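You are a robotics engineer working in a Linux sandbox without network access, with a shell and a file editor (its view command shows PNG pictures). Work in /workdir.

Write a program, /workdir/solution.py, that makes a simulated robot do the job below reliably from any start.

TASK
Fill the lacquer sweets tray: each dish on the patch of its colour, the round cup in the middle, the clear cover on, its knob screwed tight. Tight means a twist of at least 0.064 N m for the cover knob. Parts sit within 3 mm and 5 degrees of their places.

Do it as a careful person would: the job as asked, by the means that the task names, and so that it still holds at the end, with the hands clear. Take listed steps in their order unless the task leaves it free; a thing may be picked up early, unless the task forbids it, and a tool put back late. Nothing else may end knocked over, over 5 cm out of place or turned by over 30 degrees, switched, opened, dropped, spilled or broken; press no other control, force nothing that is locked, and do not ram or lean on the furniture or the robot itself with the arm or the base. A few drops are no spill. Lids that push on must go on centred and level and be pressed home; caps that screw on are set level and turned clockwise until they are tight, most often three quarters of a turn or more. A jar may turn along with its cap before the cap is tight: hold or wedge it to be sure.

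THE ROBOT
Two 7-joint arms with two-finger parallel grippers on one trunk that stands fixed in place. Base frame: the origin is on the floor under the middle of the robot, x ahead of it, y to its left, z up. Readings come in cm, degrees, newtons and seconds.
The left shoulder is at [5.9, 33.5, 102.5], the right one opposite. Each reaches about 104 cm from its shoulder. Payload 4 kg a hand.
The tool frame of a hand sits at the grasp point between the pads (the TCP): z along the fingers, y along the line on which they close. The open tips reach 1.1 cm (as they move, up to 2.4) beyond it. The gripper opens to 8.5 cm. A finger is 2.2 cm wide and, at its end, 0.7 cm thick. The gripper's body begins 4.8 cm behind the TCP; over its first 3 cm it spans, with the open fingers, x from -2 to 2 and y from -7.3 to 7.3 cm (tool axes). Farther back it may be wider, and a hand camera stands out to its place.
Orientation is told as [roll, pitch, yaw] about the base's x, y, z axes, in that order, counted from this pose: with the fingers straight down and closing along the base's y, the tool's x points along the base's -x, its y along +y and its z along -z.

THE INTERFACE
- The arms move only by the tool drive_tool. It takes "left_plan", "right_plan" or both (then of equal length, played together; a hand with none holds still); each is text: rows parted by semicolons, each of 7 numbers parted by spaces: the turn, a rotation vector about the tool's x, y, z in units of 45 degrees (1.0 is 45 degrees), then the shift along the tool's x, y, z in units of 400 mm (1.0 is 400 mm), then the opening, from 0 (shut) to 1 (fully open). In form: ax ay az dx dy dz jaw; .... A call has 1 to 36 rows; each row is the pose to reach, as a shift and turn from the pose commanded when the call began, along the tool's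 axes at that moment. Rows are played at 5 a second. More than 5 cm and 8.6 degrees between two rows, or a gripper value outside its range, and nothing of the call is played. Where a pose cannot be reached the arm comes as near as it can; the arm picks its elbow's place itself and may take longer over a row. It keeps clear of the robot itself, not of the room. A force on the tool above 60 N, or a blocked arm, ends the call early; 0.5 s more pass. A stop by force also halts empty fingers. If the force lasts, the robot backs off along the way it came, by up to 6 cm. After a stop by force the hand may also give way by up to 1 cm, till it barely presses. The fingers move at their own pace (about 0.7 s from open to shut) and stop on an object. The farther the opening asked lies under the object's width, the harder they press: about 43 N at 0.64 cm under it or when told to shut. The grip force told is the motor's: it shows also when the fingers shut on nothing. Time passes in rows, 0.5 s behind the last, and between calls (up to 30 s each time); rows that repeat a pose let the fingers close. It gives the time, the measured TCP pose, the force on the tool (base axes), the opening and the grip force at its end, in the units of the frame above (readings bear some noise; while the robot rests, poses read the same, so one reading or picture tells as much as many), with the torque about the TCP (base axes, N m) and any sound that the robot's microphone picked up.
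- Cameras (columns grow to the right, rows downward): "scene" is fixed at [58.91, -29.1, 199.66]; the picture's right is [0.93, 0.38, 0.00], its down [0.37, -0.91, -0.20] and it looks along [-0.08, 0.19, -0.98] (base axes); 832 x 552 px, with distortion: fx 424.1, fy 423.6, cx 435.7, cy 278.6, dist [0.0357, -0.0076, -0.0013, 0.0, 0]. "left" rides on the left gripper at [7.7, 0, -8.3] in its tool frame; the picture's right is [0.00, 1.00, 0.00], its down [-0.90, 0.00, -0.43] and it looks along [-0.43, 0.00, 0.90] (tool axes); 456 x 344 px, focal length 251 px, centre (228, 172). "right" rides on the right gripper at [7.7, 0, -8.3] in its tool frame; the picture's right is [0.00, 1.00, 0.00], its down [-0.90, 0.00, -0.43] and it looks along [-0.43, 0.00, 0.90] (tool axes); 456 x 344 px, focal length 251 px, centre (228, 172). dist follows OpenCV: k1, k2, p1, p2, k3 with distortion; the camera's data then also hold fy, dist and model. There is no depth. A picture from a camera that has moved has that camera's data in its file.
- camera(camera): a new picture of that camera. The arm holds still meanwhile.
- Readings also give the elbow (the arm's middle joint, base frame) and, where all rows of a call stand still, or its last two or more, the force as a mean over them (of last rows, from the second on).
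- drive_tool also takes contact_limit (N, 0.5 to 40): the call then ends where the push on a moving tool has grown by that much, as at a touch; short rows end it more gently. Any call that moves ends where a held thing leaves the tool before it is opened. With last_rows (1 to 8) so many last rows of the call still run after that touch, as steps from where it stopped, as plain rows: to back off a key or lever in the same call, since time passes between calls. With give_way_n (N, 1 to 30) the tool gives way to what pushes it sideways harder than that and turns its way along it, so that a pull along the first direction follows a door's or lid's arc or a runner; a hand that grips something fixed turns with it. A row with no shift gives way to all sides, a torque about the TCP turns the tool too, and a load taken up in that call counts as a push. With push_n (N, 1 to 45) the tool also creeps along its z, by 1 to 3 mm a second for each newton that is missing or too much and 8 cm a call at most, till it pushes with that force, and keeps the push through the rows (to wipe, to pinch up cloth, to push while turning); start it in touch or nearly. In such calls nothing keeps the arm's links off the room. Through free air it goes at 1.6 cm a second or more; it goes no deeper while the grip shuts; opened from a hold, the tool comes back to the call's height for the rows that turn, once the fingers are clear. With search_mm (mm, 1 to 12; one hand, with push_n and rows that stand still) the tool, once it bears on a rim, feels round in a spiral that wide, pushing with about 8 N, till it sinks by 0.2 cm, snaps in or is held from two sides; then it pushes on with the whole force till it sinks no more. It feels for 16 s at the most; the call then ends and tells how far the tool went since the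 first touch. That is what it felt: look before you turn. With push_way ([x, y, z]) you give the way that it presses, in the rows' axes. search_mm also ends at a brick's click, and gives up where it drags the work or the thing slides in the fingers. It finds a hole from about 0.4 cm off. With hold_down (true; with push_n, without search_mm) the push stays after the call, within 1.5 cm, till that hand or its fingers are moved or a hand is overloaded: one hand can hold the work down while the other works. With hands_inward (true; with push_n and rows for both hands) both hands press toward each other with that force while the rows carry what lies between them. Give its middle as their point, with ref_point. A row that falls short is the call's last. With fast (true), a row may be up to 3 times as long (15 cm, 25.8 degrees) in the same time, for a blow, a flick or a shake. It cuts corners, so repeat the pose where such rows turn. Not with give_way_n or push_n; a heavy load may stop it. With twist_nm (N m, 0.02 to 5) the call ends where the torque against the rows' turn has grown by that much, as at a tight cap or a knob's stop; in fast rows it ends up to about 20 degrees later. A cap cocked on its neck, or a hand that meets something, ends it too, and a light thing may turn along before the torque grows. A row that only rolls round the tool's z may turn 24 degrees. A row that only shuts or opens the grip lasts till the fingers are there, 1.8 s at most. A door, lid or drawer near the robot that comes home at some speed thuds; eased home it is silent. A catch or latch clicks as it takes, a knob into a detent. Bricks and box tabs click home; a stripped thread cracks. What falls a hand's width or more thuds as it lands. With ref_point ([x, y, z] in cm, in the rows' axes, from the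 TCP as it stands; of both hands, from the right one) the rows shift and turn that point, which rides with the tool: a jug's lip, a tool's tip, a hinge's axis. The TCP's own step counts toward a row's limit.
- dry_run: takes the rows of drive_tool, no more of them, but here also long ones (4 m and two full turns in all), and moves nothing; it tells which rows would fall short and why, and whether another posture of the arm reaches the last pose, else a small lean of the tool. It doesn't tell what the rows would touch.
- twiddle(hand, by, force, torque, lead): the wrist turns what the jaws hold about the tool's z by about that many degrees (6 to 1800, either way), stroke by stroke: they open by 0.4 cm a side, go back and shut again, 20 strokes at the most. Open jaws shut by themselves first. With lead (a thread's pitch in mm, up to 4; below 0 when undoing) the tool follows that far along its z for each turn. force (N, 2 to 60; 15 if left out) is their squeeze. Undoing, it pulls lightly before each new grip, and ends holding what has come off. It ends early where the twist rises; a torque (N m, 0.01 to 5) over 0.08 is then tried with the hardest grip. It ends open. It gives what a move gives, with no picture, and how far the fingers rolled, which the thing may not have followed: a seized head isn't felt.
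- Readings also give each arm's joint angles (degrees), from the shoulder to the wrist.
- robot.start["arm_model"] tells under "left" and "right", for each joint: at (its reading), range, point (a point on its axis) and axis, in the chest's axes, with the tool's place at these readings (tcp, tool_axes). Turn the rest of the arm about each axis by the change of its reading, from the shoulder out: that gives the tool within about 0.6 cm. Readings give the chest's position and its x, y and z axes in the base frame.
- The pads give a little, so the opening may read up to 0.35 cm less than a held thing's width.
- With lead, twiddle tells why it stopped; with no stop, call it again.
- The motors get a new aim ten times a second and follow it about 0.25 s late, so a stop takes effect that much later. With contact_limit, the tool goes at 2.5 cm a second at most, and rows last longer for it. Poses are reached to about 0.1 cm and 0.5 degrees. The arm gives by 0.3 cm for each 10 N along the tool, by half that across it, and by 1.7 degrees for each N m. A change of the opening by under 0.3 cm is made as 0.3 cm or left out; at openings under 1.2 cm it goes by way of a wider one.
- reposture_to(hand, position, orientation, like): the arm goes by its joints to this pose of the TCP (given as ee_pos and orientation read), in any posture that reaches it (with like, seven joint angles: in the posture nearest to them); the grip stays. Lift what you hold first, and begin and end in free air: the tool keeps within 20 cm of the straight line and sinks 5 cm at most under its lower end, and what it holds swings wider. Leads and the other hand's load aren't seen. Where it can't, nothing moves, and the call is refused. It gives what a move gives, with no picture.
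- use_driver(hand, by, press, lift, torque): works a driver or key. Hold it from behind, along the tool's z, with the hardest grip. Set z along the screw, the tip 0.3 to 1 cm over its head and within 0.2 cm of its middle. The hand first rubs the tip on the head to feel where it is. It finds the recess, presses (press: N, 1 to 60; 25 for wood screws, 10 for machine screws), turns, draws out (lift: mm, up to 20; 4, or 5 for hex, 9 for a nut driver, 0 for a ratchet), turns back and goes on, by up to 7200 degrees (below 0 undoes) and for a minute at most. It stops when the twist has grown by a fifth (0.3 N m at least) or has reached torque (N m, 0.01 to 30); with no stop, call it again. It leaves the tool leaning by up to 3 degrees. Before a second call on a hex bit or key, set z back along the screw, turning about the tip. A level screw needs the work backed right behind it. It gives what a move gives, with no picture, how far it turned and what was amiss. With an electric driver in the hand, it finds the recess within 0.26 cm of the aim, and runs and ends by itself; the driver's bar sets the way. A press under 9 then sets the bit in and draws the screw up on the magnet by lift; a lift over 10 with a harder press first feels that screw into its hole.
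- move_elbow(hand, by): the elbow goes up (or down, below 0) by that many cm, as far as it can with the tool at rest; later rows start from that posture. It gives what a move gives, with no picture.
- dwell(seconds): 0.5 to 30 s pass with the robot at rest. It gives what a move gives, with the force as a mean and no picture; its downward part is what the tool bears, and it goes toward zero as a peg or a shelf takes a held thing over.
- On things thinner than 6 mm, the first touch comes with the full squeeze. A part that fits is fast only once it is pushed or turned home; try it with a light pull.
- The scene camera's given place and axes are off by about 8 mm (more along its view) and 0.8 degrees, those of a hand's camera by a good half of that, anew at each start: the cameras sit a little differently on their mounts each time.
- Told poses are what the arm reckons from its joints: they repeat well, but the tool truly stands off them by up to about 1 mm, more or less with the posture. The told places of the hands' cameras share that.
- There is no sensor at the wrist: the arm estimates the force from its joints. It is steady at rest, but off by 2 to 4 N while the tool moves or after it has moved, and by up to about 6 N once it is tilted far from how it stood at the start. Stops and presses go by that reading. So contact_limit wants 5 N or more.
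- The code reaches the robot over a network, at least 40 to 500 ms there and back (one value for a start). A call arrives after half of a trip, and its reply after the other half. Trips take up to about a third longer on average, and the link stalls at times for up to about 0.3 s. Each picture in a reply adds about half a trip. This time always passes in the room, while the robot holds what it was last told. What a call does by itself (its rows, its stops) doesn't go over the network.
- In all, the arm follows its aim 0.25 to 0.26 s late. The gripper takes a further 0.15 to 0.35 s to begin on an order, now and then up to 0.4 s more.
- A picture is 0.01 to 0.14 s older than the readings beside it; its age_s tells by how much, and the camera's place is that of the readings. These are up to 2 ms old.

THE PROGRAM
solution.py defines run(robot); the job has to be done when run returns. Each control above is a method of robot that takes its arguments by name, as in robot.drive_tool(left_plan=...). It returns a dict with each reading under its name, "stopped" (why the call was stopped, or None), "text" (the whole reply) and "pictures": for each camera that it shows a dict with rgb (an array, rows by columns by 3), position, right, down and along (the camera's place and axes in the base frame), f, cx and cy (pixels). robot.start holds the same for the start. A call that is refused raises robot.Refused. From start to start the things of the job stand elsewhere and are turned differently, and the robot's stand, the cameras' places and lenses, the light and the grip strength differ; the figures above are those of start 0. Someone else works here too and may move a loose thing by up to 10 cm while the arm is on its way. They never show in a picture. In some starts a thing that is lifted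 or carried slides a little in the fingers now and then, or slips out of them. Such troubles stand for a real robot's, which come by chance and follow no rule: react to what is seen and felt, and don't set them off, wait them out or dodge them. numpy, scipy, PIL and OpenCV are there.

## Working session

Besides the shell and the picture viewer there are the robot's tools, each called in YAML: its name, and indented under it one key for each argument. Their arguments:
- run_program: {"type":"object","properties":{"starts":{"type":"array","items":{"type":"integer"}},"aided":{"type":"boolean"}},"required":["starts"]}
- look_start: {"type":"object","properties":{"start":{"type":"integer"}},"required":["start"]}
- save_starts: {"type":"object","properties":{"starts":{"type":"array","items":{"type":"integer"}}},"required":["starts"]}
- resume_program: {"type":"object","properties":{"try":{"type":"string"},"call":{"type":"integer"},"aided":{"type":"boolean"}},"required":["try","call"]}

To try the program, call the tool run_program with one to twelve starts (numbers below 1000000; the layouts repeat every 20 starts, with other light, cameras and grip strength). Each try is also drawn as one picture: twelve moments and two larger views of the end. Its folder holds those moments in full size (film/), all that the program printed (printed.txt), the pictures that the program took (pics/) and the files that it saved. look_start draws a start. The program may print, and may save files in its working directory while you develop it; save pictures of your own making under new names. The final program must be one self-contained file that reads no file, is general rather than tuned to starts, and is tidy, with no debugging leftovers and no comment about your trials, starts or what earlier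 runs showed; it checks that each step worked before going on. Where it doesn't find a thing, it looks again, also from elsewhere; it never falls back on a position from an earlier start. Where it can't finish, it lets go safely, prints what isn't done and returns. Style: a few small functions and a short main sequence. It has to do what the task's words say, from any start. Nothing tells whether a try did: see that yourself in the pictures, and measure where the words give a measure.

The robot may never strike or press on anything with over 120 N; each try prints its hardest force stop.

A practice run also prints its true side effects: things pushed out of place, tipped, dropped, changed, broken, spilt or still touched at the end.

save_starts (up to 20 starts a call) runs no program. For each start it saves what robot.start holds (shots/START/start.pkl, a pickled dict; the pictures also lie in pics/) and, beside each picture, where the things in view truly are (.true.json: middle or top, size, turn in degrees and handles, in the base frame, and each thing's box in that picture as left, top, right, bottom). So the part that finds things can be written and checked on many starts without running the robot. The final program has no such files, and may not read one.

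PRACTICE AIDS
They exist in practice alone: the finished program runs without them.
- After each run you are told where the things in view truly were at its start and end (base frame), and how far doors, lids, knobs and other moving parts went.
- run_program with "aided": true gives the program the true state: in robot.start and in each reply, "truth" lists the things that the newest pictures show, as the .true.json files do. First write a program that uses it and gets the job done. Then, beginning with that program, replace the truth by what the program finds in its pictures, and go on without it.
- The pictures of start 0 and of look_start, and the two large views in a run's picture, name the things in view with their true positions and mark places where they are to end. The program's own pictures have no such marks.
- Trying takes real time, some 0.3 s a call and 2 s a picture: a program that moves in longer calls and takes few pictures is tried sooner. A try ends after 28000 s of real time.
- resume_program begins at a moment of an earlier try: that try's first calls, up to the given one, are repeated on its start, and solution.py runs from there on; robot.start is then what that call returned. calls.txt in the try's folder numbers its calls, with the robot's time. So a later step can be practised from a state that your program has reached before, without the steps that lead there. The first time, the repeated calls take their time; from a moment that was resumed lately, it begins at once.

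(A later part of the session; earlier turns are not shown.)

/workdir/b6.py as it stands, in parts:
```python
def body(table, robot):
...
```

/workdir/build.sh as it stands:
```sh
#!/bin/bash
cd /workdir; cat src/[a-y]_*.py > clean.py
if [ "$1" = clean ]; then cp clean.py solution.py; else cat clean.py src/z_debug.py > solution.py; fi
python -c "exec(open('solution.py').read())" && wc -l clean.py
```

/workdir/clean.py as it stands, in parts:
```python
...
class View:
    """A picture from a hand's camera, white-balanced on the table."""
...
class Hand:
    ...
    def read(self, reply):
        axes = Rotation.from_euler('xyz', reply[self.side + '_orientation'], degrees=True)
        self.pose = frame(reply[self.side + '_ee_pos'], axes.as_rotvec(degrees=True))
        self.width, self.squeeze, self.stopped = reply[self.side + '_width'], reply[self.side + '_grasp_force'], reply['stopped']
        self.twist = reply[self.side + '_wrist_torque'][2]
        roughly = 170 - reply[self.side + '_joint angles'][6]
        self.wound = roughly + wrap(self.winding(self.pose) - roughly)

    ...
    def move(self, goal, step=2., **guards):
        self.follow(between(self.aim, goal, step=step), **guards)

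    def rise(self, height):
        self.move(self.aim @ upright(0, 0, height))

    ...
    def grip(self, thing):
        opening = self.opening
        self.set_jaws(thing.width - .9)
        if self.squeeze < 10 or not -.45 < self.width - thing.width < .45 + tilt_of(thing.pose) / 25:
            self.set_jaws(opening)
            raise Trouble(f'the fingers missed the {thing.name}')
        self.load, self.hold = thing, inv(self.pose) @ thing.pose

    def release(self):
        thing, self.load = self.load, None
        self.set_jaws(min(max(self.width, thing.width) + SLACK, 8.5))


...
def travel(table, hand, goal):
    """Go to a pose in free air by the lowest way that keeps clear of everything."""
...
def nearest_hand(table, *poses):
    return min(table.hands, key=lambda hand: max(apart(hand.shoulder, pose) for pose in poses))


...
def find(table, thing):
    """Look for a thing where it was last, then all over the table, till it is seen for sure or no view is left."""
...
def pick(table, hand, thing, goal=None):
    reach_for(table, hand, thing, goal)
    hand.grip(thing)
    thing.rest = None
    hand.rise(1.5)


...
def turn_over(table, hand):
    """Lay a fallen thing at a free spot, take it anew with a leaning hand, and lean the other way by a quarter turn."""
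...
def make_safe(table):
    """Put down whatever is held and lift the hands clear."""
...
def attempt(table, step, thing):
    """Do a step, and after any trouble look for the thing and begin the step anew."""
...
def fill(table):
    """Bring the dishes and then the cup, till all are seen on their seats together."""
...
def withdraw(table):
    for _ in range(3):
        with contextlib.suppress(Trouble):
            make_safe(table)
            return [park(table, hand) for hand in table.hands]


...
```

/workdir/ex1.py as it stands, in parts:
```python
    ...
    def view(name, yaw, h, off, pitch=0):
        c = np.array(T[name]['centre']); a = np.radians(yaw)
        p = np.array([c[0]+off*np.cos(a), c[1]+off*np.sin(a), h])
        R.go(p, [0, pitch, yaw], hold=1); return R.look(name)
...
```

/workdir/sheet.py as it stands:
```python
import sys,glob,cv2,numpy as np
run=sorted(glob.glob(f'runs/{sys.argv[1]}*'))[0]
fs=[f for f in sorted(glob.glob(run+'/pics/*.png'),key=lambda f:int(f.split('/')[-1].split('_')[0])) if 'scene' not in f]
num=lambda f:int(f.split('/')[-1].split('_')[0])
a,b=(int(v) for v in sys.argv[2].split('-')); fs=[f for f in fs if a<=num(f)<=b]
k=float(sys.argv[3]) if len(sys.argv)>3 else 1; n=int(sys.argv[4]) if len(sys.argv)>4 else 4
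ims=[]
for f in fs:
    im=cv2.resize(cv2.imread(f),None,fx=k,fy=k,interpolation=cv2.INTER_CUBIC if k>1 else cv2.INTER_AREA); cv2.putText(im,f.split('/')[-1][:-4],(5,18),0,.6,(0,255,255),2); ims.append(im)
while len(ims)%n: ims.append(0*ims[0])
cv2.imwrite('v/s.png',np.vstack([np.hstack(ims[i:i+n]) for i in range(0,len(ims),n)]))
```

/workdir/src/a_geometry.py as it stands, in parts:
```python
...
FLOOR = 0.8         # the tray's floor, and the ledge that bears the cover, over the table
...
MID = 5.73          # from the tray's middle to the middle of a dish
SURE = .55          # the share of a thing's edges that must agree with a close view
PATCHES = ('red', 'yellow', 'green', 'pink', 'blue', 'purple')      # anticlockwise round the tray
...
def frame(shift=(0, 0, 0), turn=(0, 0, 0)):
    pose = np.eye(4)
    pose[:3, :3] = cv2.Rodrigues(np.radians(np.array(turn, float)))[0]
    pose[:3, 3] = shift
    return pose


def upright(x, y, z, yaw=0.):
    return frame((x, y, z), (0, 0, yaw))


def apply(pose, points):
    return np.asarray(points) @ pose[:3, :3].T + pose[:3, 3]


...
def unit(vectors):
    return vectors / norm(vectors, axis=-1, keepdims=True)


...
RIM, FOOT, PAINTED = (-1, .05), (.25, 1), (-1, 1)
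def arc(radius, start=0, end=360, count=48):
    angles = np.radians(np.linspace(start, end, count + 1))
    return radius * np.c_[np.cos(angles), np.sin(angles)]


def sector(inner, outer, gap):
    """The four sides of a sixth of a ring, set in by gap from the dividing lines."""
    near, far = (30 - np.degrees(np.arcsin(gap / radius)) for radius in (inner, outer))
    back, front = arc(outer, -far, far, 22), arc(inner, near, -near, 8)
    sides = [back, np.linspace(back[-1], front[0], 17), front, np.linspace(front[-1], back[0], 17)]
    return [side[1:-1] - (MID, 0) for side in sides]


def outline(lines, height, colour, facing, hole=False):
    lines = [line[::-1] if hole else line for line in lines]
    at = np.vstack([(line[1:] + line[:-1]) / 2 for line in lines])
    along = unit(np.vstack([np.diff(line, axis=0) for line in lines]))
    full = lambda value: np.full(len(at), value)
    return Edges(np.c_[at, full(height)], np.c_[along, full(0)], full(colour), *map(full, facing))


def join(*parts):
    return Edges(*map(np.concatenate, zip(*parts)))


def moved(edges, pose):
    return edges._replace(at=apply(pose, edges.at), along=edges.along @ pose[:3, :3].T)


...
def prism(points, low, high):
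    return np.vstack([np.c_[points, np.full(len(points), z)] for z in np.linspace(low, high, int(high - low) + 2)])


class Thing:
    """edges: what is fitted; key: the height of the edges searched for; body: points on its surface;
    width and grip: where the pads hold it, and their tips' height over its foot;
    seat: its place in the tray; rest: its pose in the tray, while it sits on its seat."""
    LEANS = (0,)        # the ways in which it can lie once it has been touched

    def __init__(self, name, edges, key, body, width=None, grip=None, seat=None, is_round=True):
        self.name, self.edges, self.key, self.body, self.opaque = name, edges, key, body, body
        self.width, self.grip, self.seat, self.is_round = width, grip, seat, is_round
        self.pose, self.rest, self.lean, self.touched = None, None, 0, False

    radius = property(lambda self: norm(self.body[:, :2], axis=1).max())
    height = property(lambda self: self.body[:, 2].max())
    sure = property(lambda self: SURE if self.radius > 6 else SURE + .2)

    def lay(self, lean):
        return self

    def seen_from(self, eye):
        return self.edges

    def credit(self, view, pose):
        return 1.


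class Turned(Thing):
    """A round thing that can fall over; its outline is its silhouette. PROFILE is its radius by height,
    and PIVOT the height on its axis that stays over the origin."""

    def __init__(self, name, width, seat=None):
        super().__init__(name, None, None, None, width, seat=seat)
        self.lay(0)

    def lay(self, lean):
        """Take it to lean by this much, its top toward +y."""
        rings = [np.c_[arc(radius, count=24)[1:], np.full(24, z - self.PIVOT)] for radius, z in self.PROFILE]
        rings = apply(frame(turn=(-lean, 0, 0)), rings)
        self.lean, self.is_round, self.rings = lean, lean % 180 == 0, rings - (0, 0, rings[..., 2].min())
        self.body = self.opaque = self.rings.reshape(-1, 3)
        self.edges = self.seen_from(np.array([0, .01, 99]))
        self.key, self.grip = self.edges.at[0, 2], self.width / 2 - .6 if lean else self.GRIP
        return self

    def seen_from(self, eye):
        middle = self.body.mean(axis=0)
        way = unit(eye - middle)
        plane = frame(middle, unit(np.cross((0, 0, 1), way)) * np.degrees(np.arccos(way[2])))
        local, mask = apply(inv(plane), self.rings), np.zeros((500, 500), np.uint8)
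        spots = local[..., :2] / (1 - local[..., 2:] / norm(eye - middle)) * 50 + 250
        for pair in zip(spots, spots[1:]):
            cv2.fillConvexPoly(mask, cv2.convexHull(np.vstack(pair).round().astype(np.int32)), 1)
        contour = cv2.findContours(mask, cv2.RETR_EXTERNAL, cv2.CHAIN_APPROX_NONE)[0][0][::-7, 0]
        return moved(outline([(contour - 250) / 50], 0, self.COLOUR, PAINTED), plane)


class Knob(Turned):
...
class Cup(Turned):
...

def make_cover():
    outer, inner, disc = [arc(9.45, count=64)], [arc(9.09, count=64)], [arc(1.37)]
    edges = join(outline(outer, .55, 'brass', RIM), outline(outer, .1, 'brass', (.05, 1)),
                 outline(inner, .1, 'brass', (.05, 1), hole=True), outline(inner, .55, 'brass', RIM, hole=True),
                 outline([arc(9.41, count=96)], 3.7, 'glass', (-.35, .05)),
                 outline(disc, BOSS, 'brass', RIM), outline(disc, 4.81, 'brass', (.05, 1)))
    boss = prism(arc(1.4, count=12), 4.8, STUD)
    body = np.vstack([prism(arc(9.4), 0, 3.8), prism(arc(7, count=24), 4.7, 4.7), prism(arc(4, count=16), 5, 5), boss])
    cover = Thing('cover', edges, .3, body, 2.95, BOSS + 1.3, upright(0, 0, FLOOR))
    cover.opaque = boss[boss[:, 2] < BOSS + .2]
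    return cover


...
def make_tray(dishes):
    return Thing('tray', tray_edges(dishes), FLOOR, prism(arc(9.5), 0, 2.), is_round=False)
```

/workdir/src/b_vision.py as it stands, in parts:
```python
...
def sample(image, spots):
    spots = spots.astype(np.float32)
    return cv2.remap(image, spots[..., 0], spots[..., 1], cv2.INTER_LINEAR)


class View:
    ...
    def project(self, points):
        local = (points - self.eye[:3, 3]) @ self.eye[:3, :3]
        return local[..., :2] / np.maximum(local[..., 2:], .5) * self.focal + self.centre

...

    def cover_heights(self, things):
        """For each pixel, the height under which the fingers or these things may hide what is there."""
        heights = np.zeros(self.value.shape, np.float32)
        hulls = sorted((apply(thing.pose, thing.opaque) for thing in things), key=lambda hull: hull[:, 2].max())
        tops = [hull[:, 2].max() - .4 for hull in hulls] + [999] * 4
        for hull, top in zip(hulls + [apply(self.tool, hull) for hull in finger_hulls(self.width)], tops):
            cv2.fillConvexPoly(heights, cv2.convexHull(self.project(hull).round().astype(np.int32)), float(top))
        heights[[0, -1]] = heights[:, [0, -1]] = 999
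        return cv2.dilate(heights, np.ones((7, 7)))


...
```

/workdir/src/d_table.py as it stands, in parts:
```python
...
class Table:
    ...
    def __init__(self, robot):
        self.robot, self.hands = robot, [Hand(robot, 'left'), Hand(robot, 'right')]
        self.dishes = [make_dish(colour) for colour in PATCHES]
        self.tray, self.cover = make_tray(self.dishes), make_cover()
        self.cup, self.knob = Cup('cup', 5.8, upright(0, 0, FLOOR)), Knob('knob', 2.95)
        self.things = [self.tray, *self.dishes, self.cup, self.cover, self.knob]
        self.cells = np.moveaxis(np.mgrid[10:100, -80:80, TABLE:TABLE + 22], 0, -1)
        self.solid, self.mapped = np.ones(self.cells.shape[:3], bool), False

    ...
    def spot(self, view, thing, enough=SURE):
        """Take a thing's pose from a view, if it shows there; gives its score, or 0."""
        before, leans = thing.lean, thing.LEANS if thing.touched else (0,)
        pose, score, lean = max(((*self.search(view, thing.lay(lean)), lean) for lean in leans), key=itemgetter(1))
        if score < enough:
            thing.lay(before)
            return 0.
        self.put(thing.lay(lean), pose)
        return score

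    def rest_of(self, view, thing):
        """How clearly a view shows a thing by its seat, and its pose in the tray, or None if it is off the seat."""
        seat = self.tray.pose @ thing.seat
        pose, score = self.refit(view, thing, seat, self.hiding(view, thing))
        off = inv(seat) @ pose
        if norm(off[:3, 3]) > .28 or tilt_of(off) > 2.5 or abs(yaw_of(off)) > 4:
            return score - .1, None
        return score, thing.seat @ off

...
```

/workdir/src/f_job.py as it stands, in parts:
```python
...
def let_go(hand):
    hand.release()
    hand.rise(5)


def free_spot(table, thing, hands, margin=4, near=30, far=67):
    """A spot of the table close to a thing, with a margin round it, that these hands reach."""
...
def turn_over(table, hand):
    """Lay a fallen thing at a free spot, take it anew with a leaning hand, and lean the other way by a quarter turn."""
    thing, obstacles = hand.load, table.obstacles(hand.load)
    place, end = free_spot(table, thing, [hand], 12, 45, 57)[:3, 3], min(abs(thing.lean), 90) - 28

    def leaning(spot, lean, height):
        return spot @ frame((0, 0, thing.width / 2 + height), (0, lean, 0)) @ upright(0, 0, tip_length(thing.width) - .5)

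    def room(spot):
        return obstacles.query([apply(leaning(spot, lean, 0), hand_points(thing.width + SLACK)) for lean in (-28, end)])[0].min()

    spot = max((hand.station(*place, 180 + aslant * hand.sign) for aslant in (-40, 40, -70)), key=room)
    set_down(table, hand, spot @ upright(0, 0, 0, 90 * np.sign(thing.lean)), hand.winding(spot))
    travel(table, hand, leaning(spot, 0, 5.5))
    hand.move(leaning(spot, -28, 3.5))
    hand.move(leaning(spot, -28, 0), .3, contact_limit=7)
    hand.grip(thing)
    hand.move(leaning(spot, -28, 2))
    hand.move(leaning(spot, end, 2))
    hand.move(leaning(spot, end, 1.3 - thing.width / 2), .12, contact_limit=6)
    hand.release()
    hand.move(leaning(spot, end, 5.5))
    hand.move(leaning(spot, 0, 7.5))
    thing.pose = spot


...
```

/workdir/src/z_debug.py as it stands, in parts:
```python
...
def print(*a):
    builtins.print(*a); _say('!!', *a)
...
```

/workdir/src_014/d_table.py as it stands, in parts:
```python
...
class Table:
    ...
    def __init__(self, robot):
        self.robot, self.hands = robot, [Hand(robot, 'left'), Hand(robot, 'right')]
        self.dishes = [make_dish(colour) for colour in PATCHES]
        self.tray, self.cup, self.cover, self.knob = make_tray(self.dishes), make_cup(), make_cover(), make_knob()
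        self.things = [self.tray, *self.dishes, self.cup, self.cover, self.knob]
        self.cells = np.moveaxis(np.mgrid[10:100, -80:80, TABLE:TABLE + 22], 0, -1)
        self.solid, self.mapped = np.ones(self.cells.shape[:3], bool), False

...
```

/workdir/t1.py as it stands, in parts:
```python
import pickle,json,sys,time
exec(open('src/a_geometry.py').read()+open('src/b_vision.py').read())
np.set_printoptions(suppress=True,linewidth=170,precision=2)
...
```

```bash
cd /workdir; rm -rf src_028; cp -r src src_028; python - <<'E'
import re
s=open('src/a_geometry.py').read()
a=s.index('class Turned(Thing):'); b=s.index('def make_cover():')
new='''class Tippy(Thing):
    """A thing that can fall over: a stack of level rings. Its outline is their silhouette, or its mouth if it
    stands upright and has one. The pads turn it back about the x axis of its hinge (x, y, z, yaw)."""

    def __init__(self, name, colour, stack, hinge, leans, width, grip, seat=None, mouth=None):
        super().__init__(name, None, None, None, seat=seat)
        self.colour, self.stack, self.hinge, self.leans = colour, stack, np.array(hinge), leans
        self.standing, self.mouth = (width, grip), mouth
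        self.lay(0)

    def lay(self, lean):
        """Take it to lean by this much, its top toward +y."""
        hinge = upright(*self.hinge * np.sign([abs(lean), lean, abs(lean), lean]))
        rings = apply(frame(turn=(-lean, 0, 0)) @ inv(hinge), self.stack)
        self.lean, self.rings = lean, rings - (0, 0, rings[..., 2].min())
        self.body = self.opaque = self.rings.reshape(-1, 3)
        self.edges, self.is_round = self.seen_from(np.array([0, .01, 99])), lean % 180 == self.hinge[3] == 0
        self.key = self.edges.at[0, 2]
        self.width, self.grip = (np.ptp(self.body[:, 0]), PIVOT - .6) if lean else self.standing
        return self

    def seen_from(self, eye):
        if self.mouth and not self.lean:
            return self.mouth
        middle = self.body.mean(axis=0)
        way = unit(eye - middle)
        plane = frame(middle, unit(np.cross((0, 0, 1), way)) * np.degrees(np.arccos(way[2])))
        local, mask = apply(inv(plane), self.rings), np.zeros((800, 800), np.uint8)
        spots = local[..., :2] / (1 - local[..., 2:] / norm(eye - middle)) * 50 + 400
        for pair in zip(spots, spots[1:]):
            cv2.fillConvexPoly(mask, cv2.convexHull(np.vstack(pair).round().astype(np.int32)), 1)
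        contour = cv2.findContours(mask, cv2.RETR_EXTERNAL, cv2.CHAIN_APPROX_NONE)[0][0][::-7, 0]
        return moved(outline([(contour - 400) / 50], 0, self.colour, PAINTED), plane)

    def credit(self, view, pose):
        """The end that faces the camera must be hollow if it is the mouth, and plain if it is the foot."""
        if not (self.mouth and self.touched):
            return 1.
        foot, mouth = apply(pose, self.rings[[0, -1]])
        for end, other in ((foot, mouth), (mouth, foot)):
            if unit(view.eye[:3, 3] - end.mean(axis=0)) @ unit(end[0] - other[0]) > .15:
                return 1. if view.hollow(end) == (end is mouth) else .3
        return .85


def seat_of(colour):
    return upright(0, 0, FLOOR, 60 * PATCHES.index(colour)) @ upright(MID, 0, 0)


def make_dish(colour):
    outer, inner = sector(3.11, 8.55, .26), sector(3.40, 8.26, .55)
    mouth = join(outline(outer, 3., colour, RIM), outline(inner, 3., colour, RIM, hole=True))
    stack = prism(np.vstack(sector(3.11, 8.55, .26, np.s_[::2])), 0, 3.).reshape(5, -1, 3)
    return Tippy(colour + ' dish', colour, stack, (-.33, .88, 1.5, 30), (0, 90, -90, 180), 5.64, 1.6, seat_of(colour), mouth)


def make_cup():
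    mouth = join(outline([arc(2.88)], 4.4, 'white', RIM), outline([arc(2.57)], 4.4, 'date', FOOT),
                 outline([arc(2.57)], 4.4, 'white', (.1, 1), hole=True))
    stack = prism(arc(2.88, count=24)[1:], 0, 4.4).reshape(-1, 24, 3)
    return Tippy('cup', 'china', stack, (0, 0, 2.2, 0), (0, 90, -90, 180), 5.8, 3.25, upright(0, 0, FLOOR), mouth)


def make_knob():
    profile = (1.1, 0), (1.1, .2), (.6, .55), (.6, 1.), (1.49, 1.45), (1.49, 2.6), (1.1, 2.9), (0, 3.05)
    stack = [np.c_[arc(radius, count=24)[1:], np.full(24, z)] for radius, z in profile]
    return Tippy('knob', 'brass', stack, (0, 0, 2., 0), (0, 73, 90, 180), 2.95, .9)


'''
s=s[:a]+new+s[b:]
s=s.replace('''def sector(inner, outer, gap):
    """The four sides of a sixth of a ring, set in by gap from the dividing lines."""''','''def sector(inner, outer, gap, kept=np.s_[1:-1]):
    """The four sides of a sixth of a ring, set in by gap from the dividing lines; as a rule without the corners."""''').replace('side[1:-1] - (MID, 0)','side[kept] - (MID, 0)')
s=s.replace('''while it sits on its seat."""
    LEANS = (0,)        # the ways in which it can lie once it has been touched
''','''while it sits on its seat;
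    leans: the ways in which it can lie once it has been touched."""
''').replace("self.pose, self.rest, self.lean, self.touched = None, None, 0, False","self.pose, self.rest, self.lean, self.leans, self.touched = None, None, 0, (0,), False")
s=s.replace("SURE = .55 ","PIVOT = 1.5         # the height of the axis about which a fallen thing is stood up\nSURE = .55 ")
open('src/a_geometry.py','w').write(s)

s=open('src/b_vision.py').read()
s=s.replace('''    def cover_heights(self, things):''','''    def hollow(self, ring):
        """Whether the inside of a ring differs in colour from its rim."""
        middle = ring.mean(axis=0)
        rim, *inside = colours = sample(self.rgb, self.project(middle + np.multiply.outer((.93, .7, .4), ring - middle)))
        shown = colours.any(axis=2).all(axis=0)
        return shown.any() and np.median((norm(inside - rim, axis=2) / (norm(rim, axis=1) + .05))[:, shown]) > .11

    def cover_heights(self, things):''')
open('src/b_vision.py','w').write(s)

s=open('src/d_table.py').read()
s=s.replace("""        self.tray, self.cover = make_tray(self.dishes), make_cover()
        self.cup, self.knob = Cup('cup', 5.8, upright(0, 0, FLOOR)), Knob('knob', 2.95)
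""","""        self.tray, self.cup, self.cover, self.knob = make_tray(self.dishes), make_cup(), make_cover(), make_knob()
""").replace('thing.LEANS','thing.leans').replace("if norm(off[:3, 3]) > .28 or","if thing.lean or norm(off[:3, 3]) > .28 or")
open('src/d_table.py','w').write(s)

s=open('src/f_job.py').read()
s=s.replace("frame((0, 0, thing.width / 2 + height), (0, lean, 0))","frame((0, 0, PIVOT + height), (0, lean, 0))")
s=s.replace("""    travel(table, hand, leaning(spot, 0, 5.5))
    hand.move(leaning(spot, -28, 3.5))
    hand.move(leaning(spot, -28, 0), .3, contact_limit=7)
    hand.grip(thing)
    hand.move(leaning(spot, -28, 2))
    hand.move(leaning(spot, end, 2))
    hand.move(leaning(spot, end, 1.3 - thing.width / 2), .12, contact_limit=6)
    hand.release()
    hand.move(leaning(spot, end, 5.5))
    hand.move(leaning(spot, 0, 7.5))
""","""    travel(table, hand, leaning(spot, 0, thing.height + 2.5))
    hand.move(leaning(spot, -28, thing.height + .5))
    hand.move(leaning(spot, -28, 0), .3, contact_limit=7)
    hand.grip(thing)
    hand.move(leaning(spot, -28, 3.5))
    hand.move(leaning(spot, end, 3.5))
    hand.move(leaning(spot, end, -.2), .12, contact_limit=6)
    hand.release()
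    hand.move(leaning(spot, end, 8.5))
    hand.move(leaning(spot, 0, 8.5))
""")
s=s.replace("""    hand.rise(5)


def free_spot""","""    hand.rise(5)


def free_spot""")
open('src/f_job.py','w').write(s)
E
./build.sh; python - <<'E'
from dev import *
d=make_dish('red')
for lean in d.leans:
    d.lay(lean); b=d.body
    print(lean, b.min(0), b.max(0), d.width, d.key, d.is_round, len(d.edges.at), b[b[:,0].argmin()], b[b[:,0].argmax()])
for d in make_cup(),make_knob():
  for lean in d.leans:
    d.lay(lean); b=d.body
    print(lean, b.min(0), b.max(0), d.width, d.key, d.is_round, len(d.edges.at))
E
```

```text
1105 clean.py
0 [-2.92 -4.05  0.  ] [2.81 4.05 3.  ] 5.64 3.0 False 108 [-2.92  1.32  0.  ] [ 2.81 -0.38  0.  ]
90 [-3.34 -1.5   0.  ] [3.43 1.5  7.01] 6.771322876173762 2.6785138849108123 False 137 [-3.34 -1.5   2.29] [ 3.43 -1.5   0.  ]
-90 [-3.34 -1.5   0.  ] [3.43 1.5  7.01] 6.771322876173762 2.6785138849108128 False 137 [-3.34  1.5   2.29] [3.43 1.5  0.  ]
180 [-3.34 -1.68  0.  ] [3.43 5.33 3.  ] 6.771322876173762 1.4731266752616659 False 143 [-3.34  0.62  3.  ] [ 3.43 -1.68  3.  ]
0 [-2.88 -2.88  0.  ] [2.88 2.88 4.4 ] 5.8 4.4 True 144
90 [-2.88 -2.2   0.  ] [2.88 2.2  5.76] 5.76 2.880235122760043 False 145
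-90 [-2.88 -2.2   0.  ] [2.88 2.2  5.76] 5.76 2.880235122760043 False 145
180 [-2.88 -2.88  0.  ] [2.88 2.88 4.4 ] 5.76 2.2003026859496586 True 118
0 [-1.49 -1.49  0.  ] [1.49 1.49 3.05] 2.95 1.4689037968599084 True 60
73 [-1.49 -2.23  0.  ] [1.49 1.18 3.24] 2.9799999999999995 1.4905992412266083 False 82
90 [-1.49 -2.    0.  ] [1.49 1.05 2.98] 2.98 1.4983259408592995 False 82
180 [-1.49 -1.49  0.  ] [1.49 1.49 3.05] 2.98 1.5814029479670182 True 60
```

```bash
cd /workdir; sed -i 's/(-.33, .88, 1.5, 30)/(-.29, .9, 1.5, 30)/' src/a_geometry.py; cat > b7.py <<'E'
def body(table, robot):
    keep = View.hollow
    for thing in [t for t in table.things if t.name in NAMES]:
        try:
            thing.touched = True
            View.hollow = lambda self, ring: not keep(self, ring)
            for _ in range(2):
                find(table, thing)
                hand = nearest_hand(table, thing.pose)
                print('staging', thing.name, thing.lean)
                pick(table, hand, thing, thing.pose)
                turn_over(table, hand)
            View.hollow = keep
            find(table, thing)
            print('staged', thing.name, thing.lean)
            if thing is table.cup:
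                fill(table)
            else:
                attempt(table, bring, thing)
            print('brought')
        except Trouble as t: print('FAILED', t); make_safe(table)
    withdraw(table)
E
(echo "NAMES=('yellow dish','cup')"; cat b7.py) > b7x.py; python mkresume.py 019_start40 145 b7x.py; grep -n -B3 -A3 " 145 LOOK" runs/019_start40/debug.txt
```

```text
1105 clean.py
314-  143 t314.6 l n3 (58.85,-1.63,91.35 y151.9 t0.2) w186 j7 6.2 jaw 6.72 0.0 F[-0.7, -0.3, -1.0] Tz -0.1   
315-> review  blue dish
316-  144 t316.8 l n7 (61.44,3.41,99.00 y156.7 t0.3) w185 j7 4.6 jaw 6.72 0.1 F[0.8, 0.7, -1.3] Tz -0.06   
317:  145 LOOK left
318-     search tray (61.49,3.36,82.00 y2.6 t0.0) 0.91
319-     seated? blue dish (-0.03,0.05,0.00 y0.2 t0.0) 0.96
320-   < review True blu(-0.03,0.05,0.00 y0.2 t0.0)
```

resume_program:
  try: "019_start40"
  call: 145

```text
start 40: the program ran to its end; ended at 727 s after 169 calls; force stops 0; side effects: none; picture: runs/029_start40/film.png
truly, at the start (base frame, cm): lacquer sweets tray middle [61.5, 3.2, 83.0], turned -88.0 degrees; red sweets dish middle [67.2, 20.3, 83.5], turned -109.0 degrees; yellow sweets dish middle [55.3, 46.1, 83.5], turned 177.0 degrees; green sweets dish middle [67.9, -12.9, 83.5], turned -97.0 degrees; pink sweets dish middle [55.6, 20.3, 83.5], turned 97.0 degrees; blue sweets dish middle [68.3, 33.2, 83.5], turned -60.0 degrees; purple sweets dish middle [49.2, -13.5, 83.5], turned 92.0 degrees; round sweets cup middle [60.6, -25.5, 84.2], turned 24.0 degrees; clear tray cover middle [56.8, -44.5, 85.0], turned -140.0 degrees; cover knob middle [56.3, -16.1, 83.5], turned -126.0 degrees
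truly, at the end (base frame, cm): lacquer sweets tray middle [61.5, 3.2, 83.0], turned -88.0 degrees; red sweets dish middle [67.2, 3.4, 84.3], turned -88.0 degrees; yellow sweets dish middle [64.2, 8.3, 84.3], turned -28.0 degrees; green sweets dish middle [58.5, 8.1, 84.3], turned 32.0 degrees; pink sweets dish middle [55.8, 3.0, 84.3], turned 93.0 degrees; blue sweets dish middle [58.9, -1.8, 84.3], turned 153.0 degrees; purple sweets dish middle [64.5, -1.5, 84.3], turned -147.0 degrees; round sweets cup middle [62.0, -26.2, 84.2], turned -151.0 degrees; clear tray cover middle [56.8, -44.5, 85.0], turned -140.0 degrees; cover knob middle [56.3, -16.1, 83.5], turned -126.0 degrees
staging yellow dish 180
staging yellow dish 90
staged yellow dish 180
brought
staging cup 180
FAILED the cup slipped out of the fingers
```

```bash
cd /workdir; cut -c1-210 runs/029_start40/debug.txt | sed -n 1,400p | grep -v "^  [0-9]* t.* n.*jaw.* Tz [-0-9.]*   $" | head -220; tail -45 runs/029_start40/debug.txt | cut -c1-250
```

```text
> find  yellow dish
  3 LOOK left
     search yellow dish0 (55.17,46.10,82.00 y-92.4 t0.0) 0.27
     search yellow dish90 (56.26,46.36,82.00 y-62.2 t0.0) 0.40
     search yellow dish-90 (55.62,46.17,82.00 y-86.3 t0.0) 0.35
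     search yellow dish180 (54.28,46.42,82.00 y-122.3 t0.0) 0.83
!! staging yellow dish 180
> pick  left yellow dish
  5 LOOK left
     search yellow dish0 (55.14,46.11,82.00 y-92.4 t0.0) 0.27
     search yellow dish90 (56.33,46.25,82.00 y118.2 t0.0) 0.33
     search yellow dish-90 (56.33,46.25,82.00 y118.2 t0.0) 0.33
     search yellow dish180 (54.27,46.44,82.00 y-122.4 t0.0) 0.92
  7 t335.2 l n13 (54.26,46.44,84.57 y147.9 t0.1) w133 j7 63.3 jaw 7.8 0.0 F[0.3, 0.0, 0.5] Tz -0.01 {'contact_limit': 7}  
> turn_over  left
  12 LOOK left
     hold (-0.00,-0.01,-2.57 y90.2 t0.1) -> (0.02,0.06,-2.53 y90.4 t0.2) [-0.03 -0.07  0.12]
> lower left
  14 t348.6 l n20 (54.03,46.00,86.25 y124.1 t0.4) w110 j7 82.8 jaw 6.72 27.3 F[-0.2, -0.2, 0.0] Tz -0.12 {'contact_limit': 6}  
  15 t353.2 l n19 (54.08,46.06,84.56 y124.1 t0.2) w109 j7 84.2 jaw 6.72 27.4 F[-0.1, -0.6, 0.6] Tz -0.01 {'contact_limit': 6} stopped in row 19 (left hand): the force on the tool changed by as much as was asked
   < lower 0.033552006547935775
> let_go left
  20 t362.5 l n12 (54.28,45.50,84.47 y124.7 t27.9) w111 j7 61.8 jaw 7.84 0.0 F[0.7, -0.2, -0.6] Tz 0.05 {'contact_limit': 7}  
  24 t374.0 l n20 (53.45,46.86,85.13 y124.5 t62.0) w109 j7 147.8 jaw 6.72 27.4 F[-2.3, -1.6, -1.3] Tz 0.42 {'contact_limit': 6}  
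  25 t377.4 l n11 (53.39,46.88,84.11 y124.7 t62.1) w109 j7 148.5 jaw 6.72 27.4 F[-2.5, -0.4, -1.2] Tz 0.31 {'contact_limit': 6} stopped in row 11 (left hand): the force on the tool changed by as much as was ask
> find  yellow dish
  30 LOOK left
     search yellow dish0 (54.26,46.91,82.00 y153.0 t0.0) 0.31
     search yellow dish90 (53.96,46.12,82.00 y-144.8 t0.0) 0.88
     search yellow dish-90 (54.20,46.31,82.00 y35.2 t0.0) 0.56
     search yellow dish180 (53.82,48.18,82.00 y155.4 t0.0) 0.35
!! staging yellow dish 90
> pick  left yellow dish
  32 LOOK left
     search yellow dish0 (53.93,46.90,82.00 y-173.2 t0.0) 0.33
     search yellow dish90 (53.93,46.13,82.00 y-145.0 t0.0) 0.86
     search yellow dish-90 (54.05,47.00,82.00 y-24.1 t0.0) 0.28
     search yellow dish180 (52.42,46.91,82.00 y-73.6 t0.0) 0.24
  34 t396.7 l n20 (53.91,46.12,86.27 y124.7 t0.2) w110 j7 77.5 jaw 7.84 0.0 F[0.0, -0.8, 0.4] Tz -0.11 {'contact_limit': 7}  
  35 t398.8 l n6 (53.94,46.10,84.58 y124.7 t0.2) w110 j7 77.6 jaw 7.84 0.2 F[-0.3, 0.3, -1.7] Tz -0.04 {'contact_limit': 7}  
> turn_over  left
  40 LOOK left
     hold (0.01,0.02,-2.59 y89.8 t0.2) -> (0.30,0.26,-2.97 y90.9 t0.2) [-0.01  0.02  1.13]
> lower left
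  42 t411.4 l n20 (54.40,45.88,86.24 y123.7 t0.2) w109 j7 78.3 jaw 6.68 27.3 F[0.4, -0.1, -1.4] Tz -0.09 {'contact_limit': 6}  
  43 t415.3 l n15 (54.44,45.88,84.58 y123.7 t0.2) w109 j7 78.5 jaw 6.68 27.2 F[-0.3, -1.1, 0.2] Tz 0.03 {'contact_limit': 6}  
   < lower -0.39221202364193175
> let_go left
  48 t426.5 l n20 (54.33,45.51,86.22 y124.6 t28.2) w111 j7 56.4 jaw 7.8 0.0 F[-0.1, 0.8, -1.2] Tz -0.07 {'contact_limit': 7}  
  49 t428.5 l n6 (54.27,45.53,84.54 y124.6 t28.2) w111 j7 55.8 jaw 7.8 0.1 F[-0.8, 0.3, -1.2] Tz 0.07 {'contact_limit': 7}  
  53 t439.9 l n20 (53.43,46.86,85.16 y124.6 t62.0) w109 j7 142.0 jaw 6.72 27.9 F[-3.5, -0.5, -2.2] Tz 0.31 {'contact_limit': 6}  
  54 t442.9 l n11 (53.45,46.85,83.88 y124.6 t62.0) w109 j7 143.1 jaw 6.72 27.4 F[-1.9, -1.0, -0.7] Tz 0.24 {'contact_limit': 6}  
> find  yellow dish
  59 LOOK left
     search yellow dish0 (53.66,45.75,82.00 y77.1 t0.0) 0.20
     search yellow dish90 (53.72,46.92,82.00 y-2.3 t0.0) 0.30
     search yellow dish-90 (53.30,46.32,82.00 y-93.7 t0.0) 0.35
     search yellow dish180 (53.62,47.98,82.00 y157.7 t0.0) 0.95
!! staged yellow dish 180
> bring  yellow dish
> pick  left yellow dish
  62 LOOK left
     search yellow dish0 (53.48,46.96,82.00 y-172.4 t0.0) 0.19
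     search yellow dish90 (53.62,48.38,82.00 y110.7 t0.0) 0.15
     search yellow dish-90 (53.49,48.08,82.00 y157.5 t0.0) 0.32
     search yellow dish180 (53.62,47.84,82.00 y157.7 t0.0) 0.93
  64 t465.1 l n12 (53.56,47.85,84.51 y-112.3 t0.1) w231 j7 -28.3 jaw 7.8 0.0 F[0.7, -0.9, -0.1] Tz -0.04 {'contact_limit': 7}  
> turn_over  left
  70 LOOK left
     hold (-0.02,0.05,-2.59 y-90.0 t0.0) -> (0.06,-0.02,-2.65 y-90.2 t0.0) [-0.02 -0.02 -0.25]
> lower left
  72 t483.8 l n20 (53.94,47.96,86.15 y56.9 t0.1) w40 j7 131.3 jaw 6.72 27.3 F[-0.7, -0.5, -1.7] Tz 0.02 {'contact_limit': 6}  
  73 t488.1 l n17 (53.95,47.98,84.58 y56.9 t0.2) w40 j7 130.7 jaw 6.72 27.0 F[-0.2, 0.6, -0.8] Tz -0.1 {'contact_limit': 6} stopped in row 17 (left hand): the force on the tool changed by as much as was asked; 
   < lower -0.07348495231990171
> let_go left
  79 t502.8 l n12 (54.36,48.44,84.50 y-123.2 t28.3) w220 j7 -17.2 jaw 7.8 0.1 F[0.1, 0.5, -2.0] Tz -0.17 {'contact_limit': 7}  
  83 t514.4 l n20 (53.40,47.17,85.15 y-122.9 t61.9) w221 j7 -61.5 jaw 6.72 27.0 F[-2.0, 0.0, -0.4] Tz 0.0 {'contact_limit': 6}  
  84 t517.1 l n11 (53.44,47.14,84.44 y-123.0 t62.0) w221 j7 -61.9 jaw 6.72 27.3 F[-0.4, 0.2, 0.2] Tz 0.12 {'contact_limit': 6} stopped in row 9 (left hand): the force on the tool changed by as much as was asked
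> pick  left yellow dish
  89 LOOK left
     search yellow dish0 (54.25,47.23,82.00 y-53.5 t0.0) 0.08
     search yellow dish90 (54.18,48.00,82.00 y-32.4 t0.0) 0.84
     search yellow dish-90 (54.18,48.00,82.00 y-32.4 t0.0) 0.84
     search yellow dish180 (54.44,47.46,82.00 y-40.8 t0.0) 0.39
  92 LOOK left
     search yellow dish0 (54.58,49.24,82.00 y-120.2 t0.0) 0.26
     search yellow dish90 (54.07,48.15,82.00 y-32.6 t0.0) 0.94
     search yellow dish-90 (53.95,48.94,82.00 y-155.2 t0.0) 0.30
     search yellow dish180 (54.17,48.31,82.00 y-33.1 t0.0) 0.15
  94 t546.4 l n20 (54.02,48.12,86.30 y57.6 t0.2) w41 j7 135.7 jaw 7.8 0.0 F[-0.1, -0.2, -0.1] Tz 0.0 {'contact_limit': 7}  
  95 t548.4 l n6 (54.10,48.14,84.56 y57.3 t0.3) w40 j7 135.6 jaw 7.8 0.1 F[0.1, -0.2, -0.6] Tz -0.09 {'contact_limit': 7}  
> turn_over  left
  100 LOOK left
     hold (-0.02,0.02,-2.58 y-89.9 t0.2) -> (0.27,-0.19,-2.94 y-90.1 t0.2) [ 0.02  0.01 -0.19]
> lower left
  102 t560.7 l n20 (53.70,47.91,86.22 y56.8 t0.1) w40 j7 136.7 jaw 6.68 27.4 F[0.1, 0.1, -1.7] Tz -0.05 {'contact_limit': 6}  
  103 t564.5 l n15 (53.74,47.90,84.57 y56.8 t0.1) w40 j7 136.4 jaw 6.68 27.9 F[0.0, 0.2, 1.0] Tz -0.09 {'contact_limit': 6}  
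   < lower -0.37434791359386566
> let_go left
  109 t581.2 l n20 (54.26,48.44,86.23 y-123.4 t28.0) w219 j7 -15.0 jaw 7.8 0.0 F[-0.3, -0.2, -1.9] Tz -0.04 {'contact_limit': 7}  
  110 t583.2 l n6 (54.27,48.46,84.48 y-122.9 t28.1) w220 j7 -14.1 jaw 7.8 0.1 F[-0.8, -0.5, -1.3] Tz -0.01 {'contact_limit': 7}  
  114 t594.9 l n20 (53.44,47.11,85.12 y-123.1 t61.8) w221 j7 -52.5 jaw 6.72 27.3 F[-1.7, 0.1, -0.8] Tz 0.09 {'contact_limit': 6}  
  115 t597.6 l n11 (53.48,47.13,84.44 y-123.2 t61.9) w221 j7 -52.9 jaw 6.68 27.6 F[-1.5, 0.4, 0.0] Tz 0.0 {'contact_limit': 6} stopped in row 9 (left hand): the force on the tool changed by as much as was asked
> pick  left yellow dish
  120 LOOK left
     search yellow dish0 (53.37,47.25,82.00 y-62.4 t0.0) 1.00
     search yellow dish90 (53.83,47.62,82.00 y-43.5 t0.0) 0.31
     search yellow dish-90 (53.83,47.62,82.00 y-43.5 t0.0) 0.31
     search yellow dish180 (52.43,47.09,82.00 y-92.3 t0.0) 0.27
  124 LOOK left
     search yellow dish0 (53.37,47.30,82.00 y-62.5 t0.0) 0.98
     search yellow dish90 (52.35,46.89,82.00 y76.8 t0.0) 0.22
     search yellow dish-90 (52.28,47.15,82.00 y-92.5 t0.0) 0.35
     search yellow dish180 (52.45,47.14,82.00 y-92.3 t0.0) 0.27
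  126 t628.8 l n10 (53.33,47.30,85.52 y27.7 t0.1) w11 j7 162.1 jaw 6.68 0.1 F[-0.3, -0.8, -2.0] Tz 0.01 {'contact_limit': 7}  
> set_on  left tray 
  133 LOOK left
     hold (0.01,-0.03,-3.57 y-90.1 t0.2) -> (-0.04,0.05,-3.51 y-90.2 t1.2) [-0.98 -0.01 -0.12]
     search tray0 (61.48,3.31,82.00 y2.5 t0.0) 0.73
> lower left 
  135 t647.8 l n9 (64.11,8.41,87.88 y153.0 t1.2) w176 j7 10.2 jaw 5.72 22.6 F[0.0, 0.3, -1.2] Tz -0.25 {'contact_limit': 6}  
   < lower 1.5677833711944942
  136 LOOK left
     hold (-0.04,0.05,-3.51 y-90.2 t1.2) -> (-0.05,0.05,-3.50 y-90.1 t1.2) [ 0.01 -0.    0.14]
     search tray0 (61.49,3.30,82.00 y2.6 t0.0) 0.65
> lower left 
  138 t654.1 l n18 (64.27,8.37,86.38 y152.5 t1.1) w176 j7 10.7 jaw 5.72 22.5 F[-1.5, -0.9, 0.0] Tz 0.04 {'contact_limit': 6} stopped in row 18 (left hand): the force on the tool changed by as much as was asked;
   < lower 0.08107462159573231
   < set_on 0.08107462159573231
> let_go left
> review  yellow dish
  142 LOOK left
     search tray0 (61.53,3.34,82.00 y2.6 t0.0) 0.86
     seated? yellow dish (0.06,0.04,0.00 y-0.2 t0.0) 0.98
   < review True yel(0.06,0.04,0.00 y-0.2 t0.0)
!! brought
> find  cup
  147 LOOK right
     search cup0 (60.49,-25.52,82.00 y0.0 t0.0) 0.27
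     search cup90 (49.65,-36.23,82.00 y72.5 t0.0) 0.17
     search cup-90 (69.94,-49.40,82.00 y174.3 t0.0) 0.29
     search cup180 (60.55,-25.52,82.00 y0.0 t0.0) 0.98
!! staging cup 180
> pick  right cup
  149 LOOK right
     search cup0 (60.45,-25.49,82.00 y0.0 t0.0) 0.16
     search cup90 (60.26,-24.96,82.00 y2.9 t0.0) 0.14
     search cup-90 (60.26,-24.96,82.00 y2.9 t0.0) 0.14
     search cup180 (60.59,-25.57,82.00 y0.0 t0.0) 0.54
> find  cup
  151 LOOK right
     search cup0 (60.46,-25.49,82.00 y0.0 t0.0) 0.26
     search cup90 (60.92,-25.58,82.00 y-3.2 t0.0) 0.22
     search cup-90 (60.41,-25.55,82.00 y92.1 t0.0) 0.29
     search cup180 (60.52,-25.51,82.00 y0.0 t0.0) 1.00
  153 LOOK right
     search cup0 (60.47,-25.50,82.00 y0.0 t0.0) 0.21
     search cup90 (60.24,-24.99,82.00 y2.5 t0.0) 0.15
     search cup-90 (60.24,-24.99,82.00 y2.5 t0.0) 0.15
     search cup180 (60.59,-25.58,82.00 y0.0 t0.0) 0.50
> find  cup
  155 LOOK right
     search cup0 (60.48,-25.52,82.00 y0.0 t0.0) 0.27
     search cup90 (60.90,-25.46,82.00 y-2.8 t0.0) 0.22
     search cup-90 (60.90,-25.46,82.00 y-2.8 t0.0) 0.22
     search cup180 (60.54,-25.54,82.00 y0.0 t0.0) 0.99
  157 LOOK right
     search cup0 (60.46,-25.51,82.00 y0.0 t0.0) 0.20
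     search cup90 (60.34,-24.99,82.00 y2.5 t0.0) 0.15
     search cup-90 (60.34,-24.99,82.00 y2.5 t0.0) 0.15
     search cup180 (60.58,-25.58,82.00 y0.0 t0.0) 0.57
  159 t702.4 r n17 (60.62,-25.64,84.81 y-14.9 t0.1) w23 j7 150.8 jaw 6.68 0.1 F[2.1, 0.6, -0.8] Tz -0.05 {'contact_limit': 7}  
> turn_over  right
  164 t713.4 r n14 (61.91,-25.97,88.85 y157.3 t0.2) w210 j7 -10.9 jaw 4.88 0.1 F[3.1, 2.6, 0.7] Tz -0.08  stopped in row 8 (right hand): the held thing left the tool; the commanded pose is now the measured one 
!! FAILED the cup slipped out of the fingers
> make_safe 
> make_safe 
cpu 23.463924852 calls 169 looks 23
tray (61.53,3.34,82.00 y2.6 t0.0)
red dish (67.26,3.53,82.80 y3.2 t0.0)
yellow dish (64.15,8.50,82.80 y62.5 t0.0)
green dish (58.55,8.22,82.80 y123.5 t0.0)
pink dish (55.83,3.08,82.80 y-176.7 t0.0)
blue dish (58.79,-1.73,82.77 y-117.1 t0.2)
purple dish (64.63,-1.36,82.80 y-58.0 t0.0)
cup (61.96,-26.02,85.99 y172.2 t0.2)
cover (56.85,-44.36,82.00 y0.0 t0.0)
knob (56.28,-16.14,82.00 y0.0 t0.0)
  153 LOOK right
     search cup0 (60.47,-25.50,82.00 y0.0 t0.0) 0.21
     search cup90 (60.24,-24.99,82.00 y2.5 t0.0) 0.15
     search cup-90 (60.24,-24.99,82.00 y2.5 t0.0) 0.15
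     search cup180 (60.59,-25.58,82.00 y0.0 t0.0) 0.50
> find  cup
  154 t691.4 r n7 (60.51,-25.48,99.02 y-14.9 t0.0) w23 j7 152.0 jaw 6.68 0.0 F[0.5, 1.1, -0.3] Tz -0.13   
  155 LOOK right
     search cup0 (60.48,-25.52,82.00 y0.0 t0.0) 0.27
     search cup90 (60.90,-25.46,82.00 y-2.8 t0.0) 0.22
     search cup-90 (60.90,-25.46,82.00 y-2.8 t0.0) 0.22
     search cup180 (60.54,-25.54,82.00 y0.0 t0.0) 0.99
  156 t695.6 r n7 (60.59,-25.56,89.82 y-14.9 t0.0) w23 j7 150.7 jaw 6.68 0.0 F[0.0, 0.0, 2.2] Tz -0.09   
  157 LOOK right
     search cup0 (60.46,-25.51,82.00 y0.0 t0.0) 0.20
     search cup90 (60.34,-24.99,82.00 y2.5 t0.0) 0.15
     search cup-90 (60.34,-24.99,82.00 y2.5 t0.0) 0.15
     search cup180 (60.58,-25.58,82.00 y0.0 t0.0) 0.57
  158 t698.2 r n1 (60.60,-25.55,89.85 y-14.9 t0.1) w23 j7 150.7 jaw 6.68 0.1 F[-0.2, 0.0, 2.2] Tz -0.1   
  159 t702.4 r n17 (60.62,-25.64,84.81 y-14.9 t0.1) w23 j7 150.8 jaw 6.68 0.1 F[2.1, 0.6, -0.8] Tz -0.05 {'contact_limit': 7}  
  160 t704.0 r n1 (60.62,-25.63,84.86 y-14.9 t0.1) w23 j7 150.8 jaw 5.8 22.3 F[1.8, 0.8, -0.2] Tz -0.06   
  161 t705.0 r n1 (60.54,-25.66,86.30 y-14.9 t0.1) w23 j7 150.9 jaw 5.8 22.5 F[3.7, 0.0, -1.5] Tz -0.09   
> turn_over  right
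  162 t706.3 r n2 (60.55,-25.68,88.85 y-14.9 t0.1) w23 j7 151.1 jaw 5.8 22.7 F[3.2, 0.9, -2.5] Tz -0.08   
  163 t711.1 r n20 (61.88,-25.95,88.88 y-147.2 t0.1) w155 j7 37.4 jaw 5.8 22.6 F[2.7, 1.0, -0.3] Tz -0.06   
  164 t713.4 r n14 (61.91,-25.97,88.85 y157.3 t0.2) w210 j7 -10.9 jaw 4.88 0.1 F[3.1, 2.6, 0.7] Tz -0.08  stopped in row 8 (right hand): the held thing left the tool; the commanded pose is now the measured one 
!! FAILED the cup slipped out of the fingers
> make_safe 
  165 t714.8 r n3 (61.87,-26.01,93.82 y157.5 t0.2) w210 j7 -12.6 jaw 4.88 0.0 F[2.0, 1.6, 0.6] Tz -0.14   
> make_safe 
  166 t716.2 r n3 (61.89,-25.99,98.90 y157.4 t0.2) w210 j7 -14.4 jaw 4.88 0.0 F[1.9, 2.2, -0.6] Tz -0.19   
  167 t721.0 r n20 (40.01,-43.95,107.98 y-176.8 t0.2) w160 j7 27.6 jaw 4.88 0.1 F[2.2, 0.0, 1.1] Tz -0.1   
  168 t725.9 r n20 (39.98,-44.01,108.02 y-32.0 t0.1) w15 j7 170.4 jaw 4.88 0.1 F[2.7, 0.3, -0.7] Tz 0.06   
  169 t726.9 r n1 (39.98,-44.00,108.01 y-32.2 t0.1) w15 j7 170.2 jaw 4.88 0.0 F[2.8, 0.4, -0.9] Tz 0.06   
cpu 23.463924852 calls 169 looks 23
tray (61.53,3.34,82.00 y2.6 t0.0)
red dish (67.26,3.53,82.80 y3.2 t0.0)
yellow dish (64.15,8.50,82.80 y62.5 t0.0)
green dish (58.55,8.22,82.80 y123.5 t0.0)
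pink dish (55.83,3.08,82.80 y-176.7 t0.0)
blue dish (58.79,-1.73,82.77 y-117.1 t0.2)
purple dish (64.63,-1.36,82.80 y-58.0 t0.0)
cup (61.96,-26.02,85.99 y172.2 t0.2)
cover (56.85,-44.36,82.00 y0.0 t0.0)
knob (56.28,-16.14,82.00 y0.0 t0.0)
```

```bash
cd /workdir; rm -f v/s.png; python sheet.py 029 146-500 0.8 5
```

```text
(no output)
```

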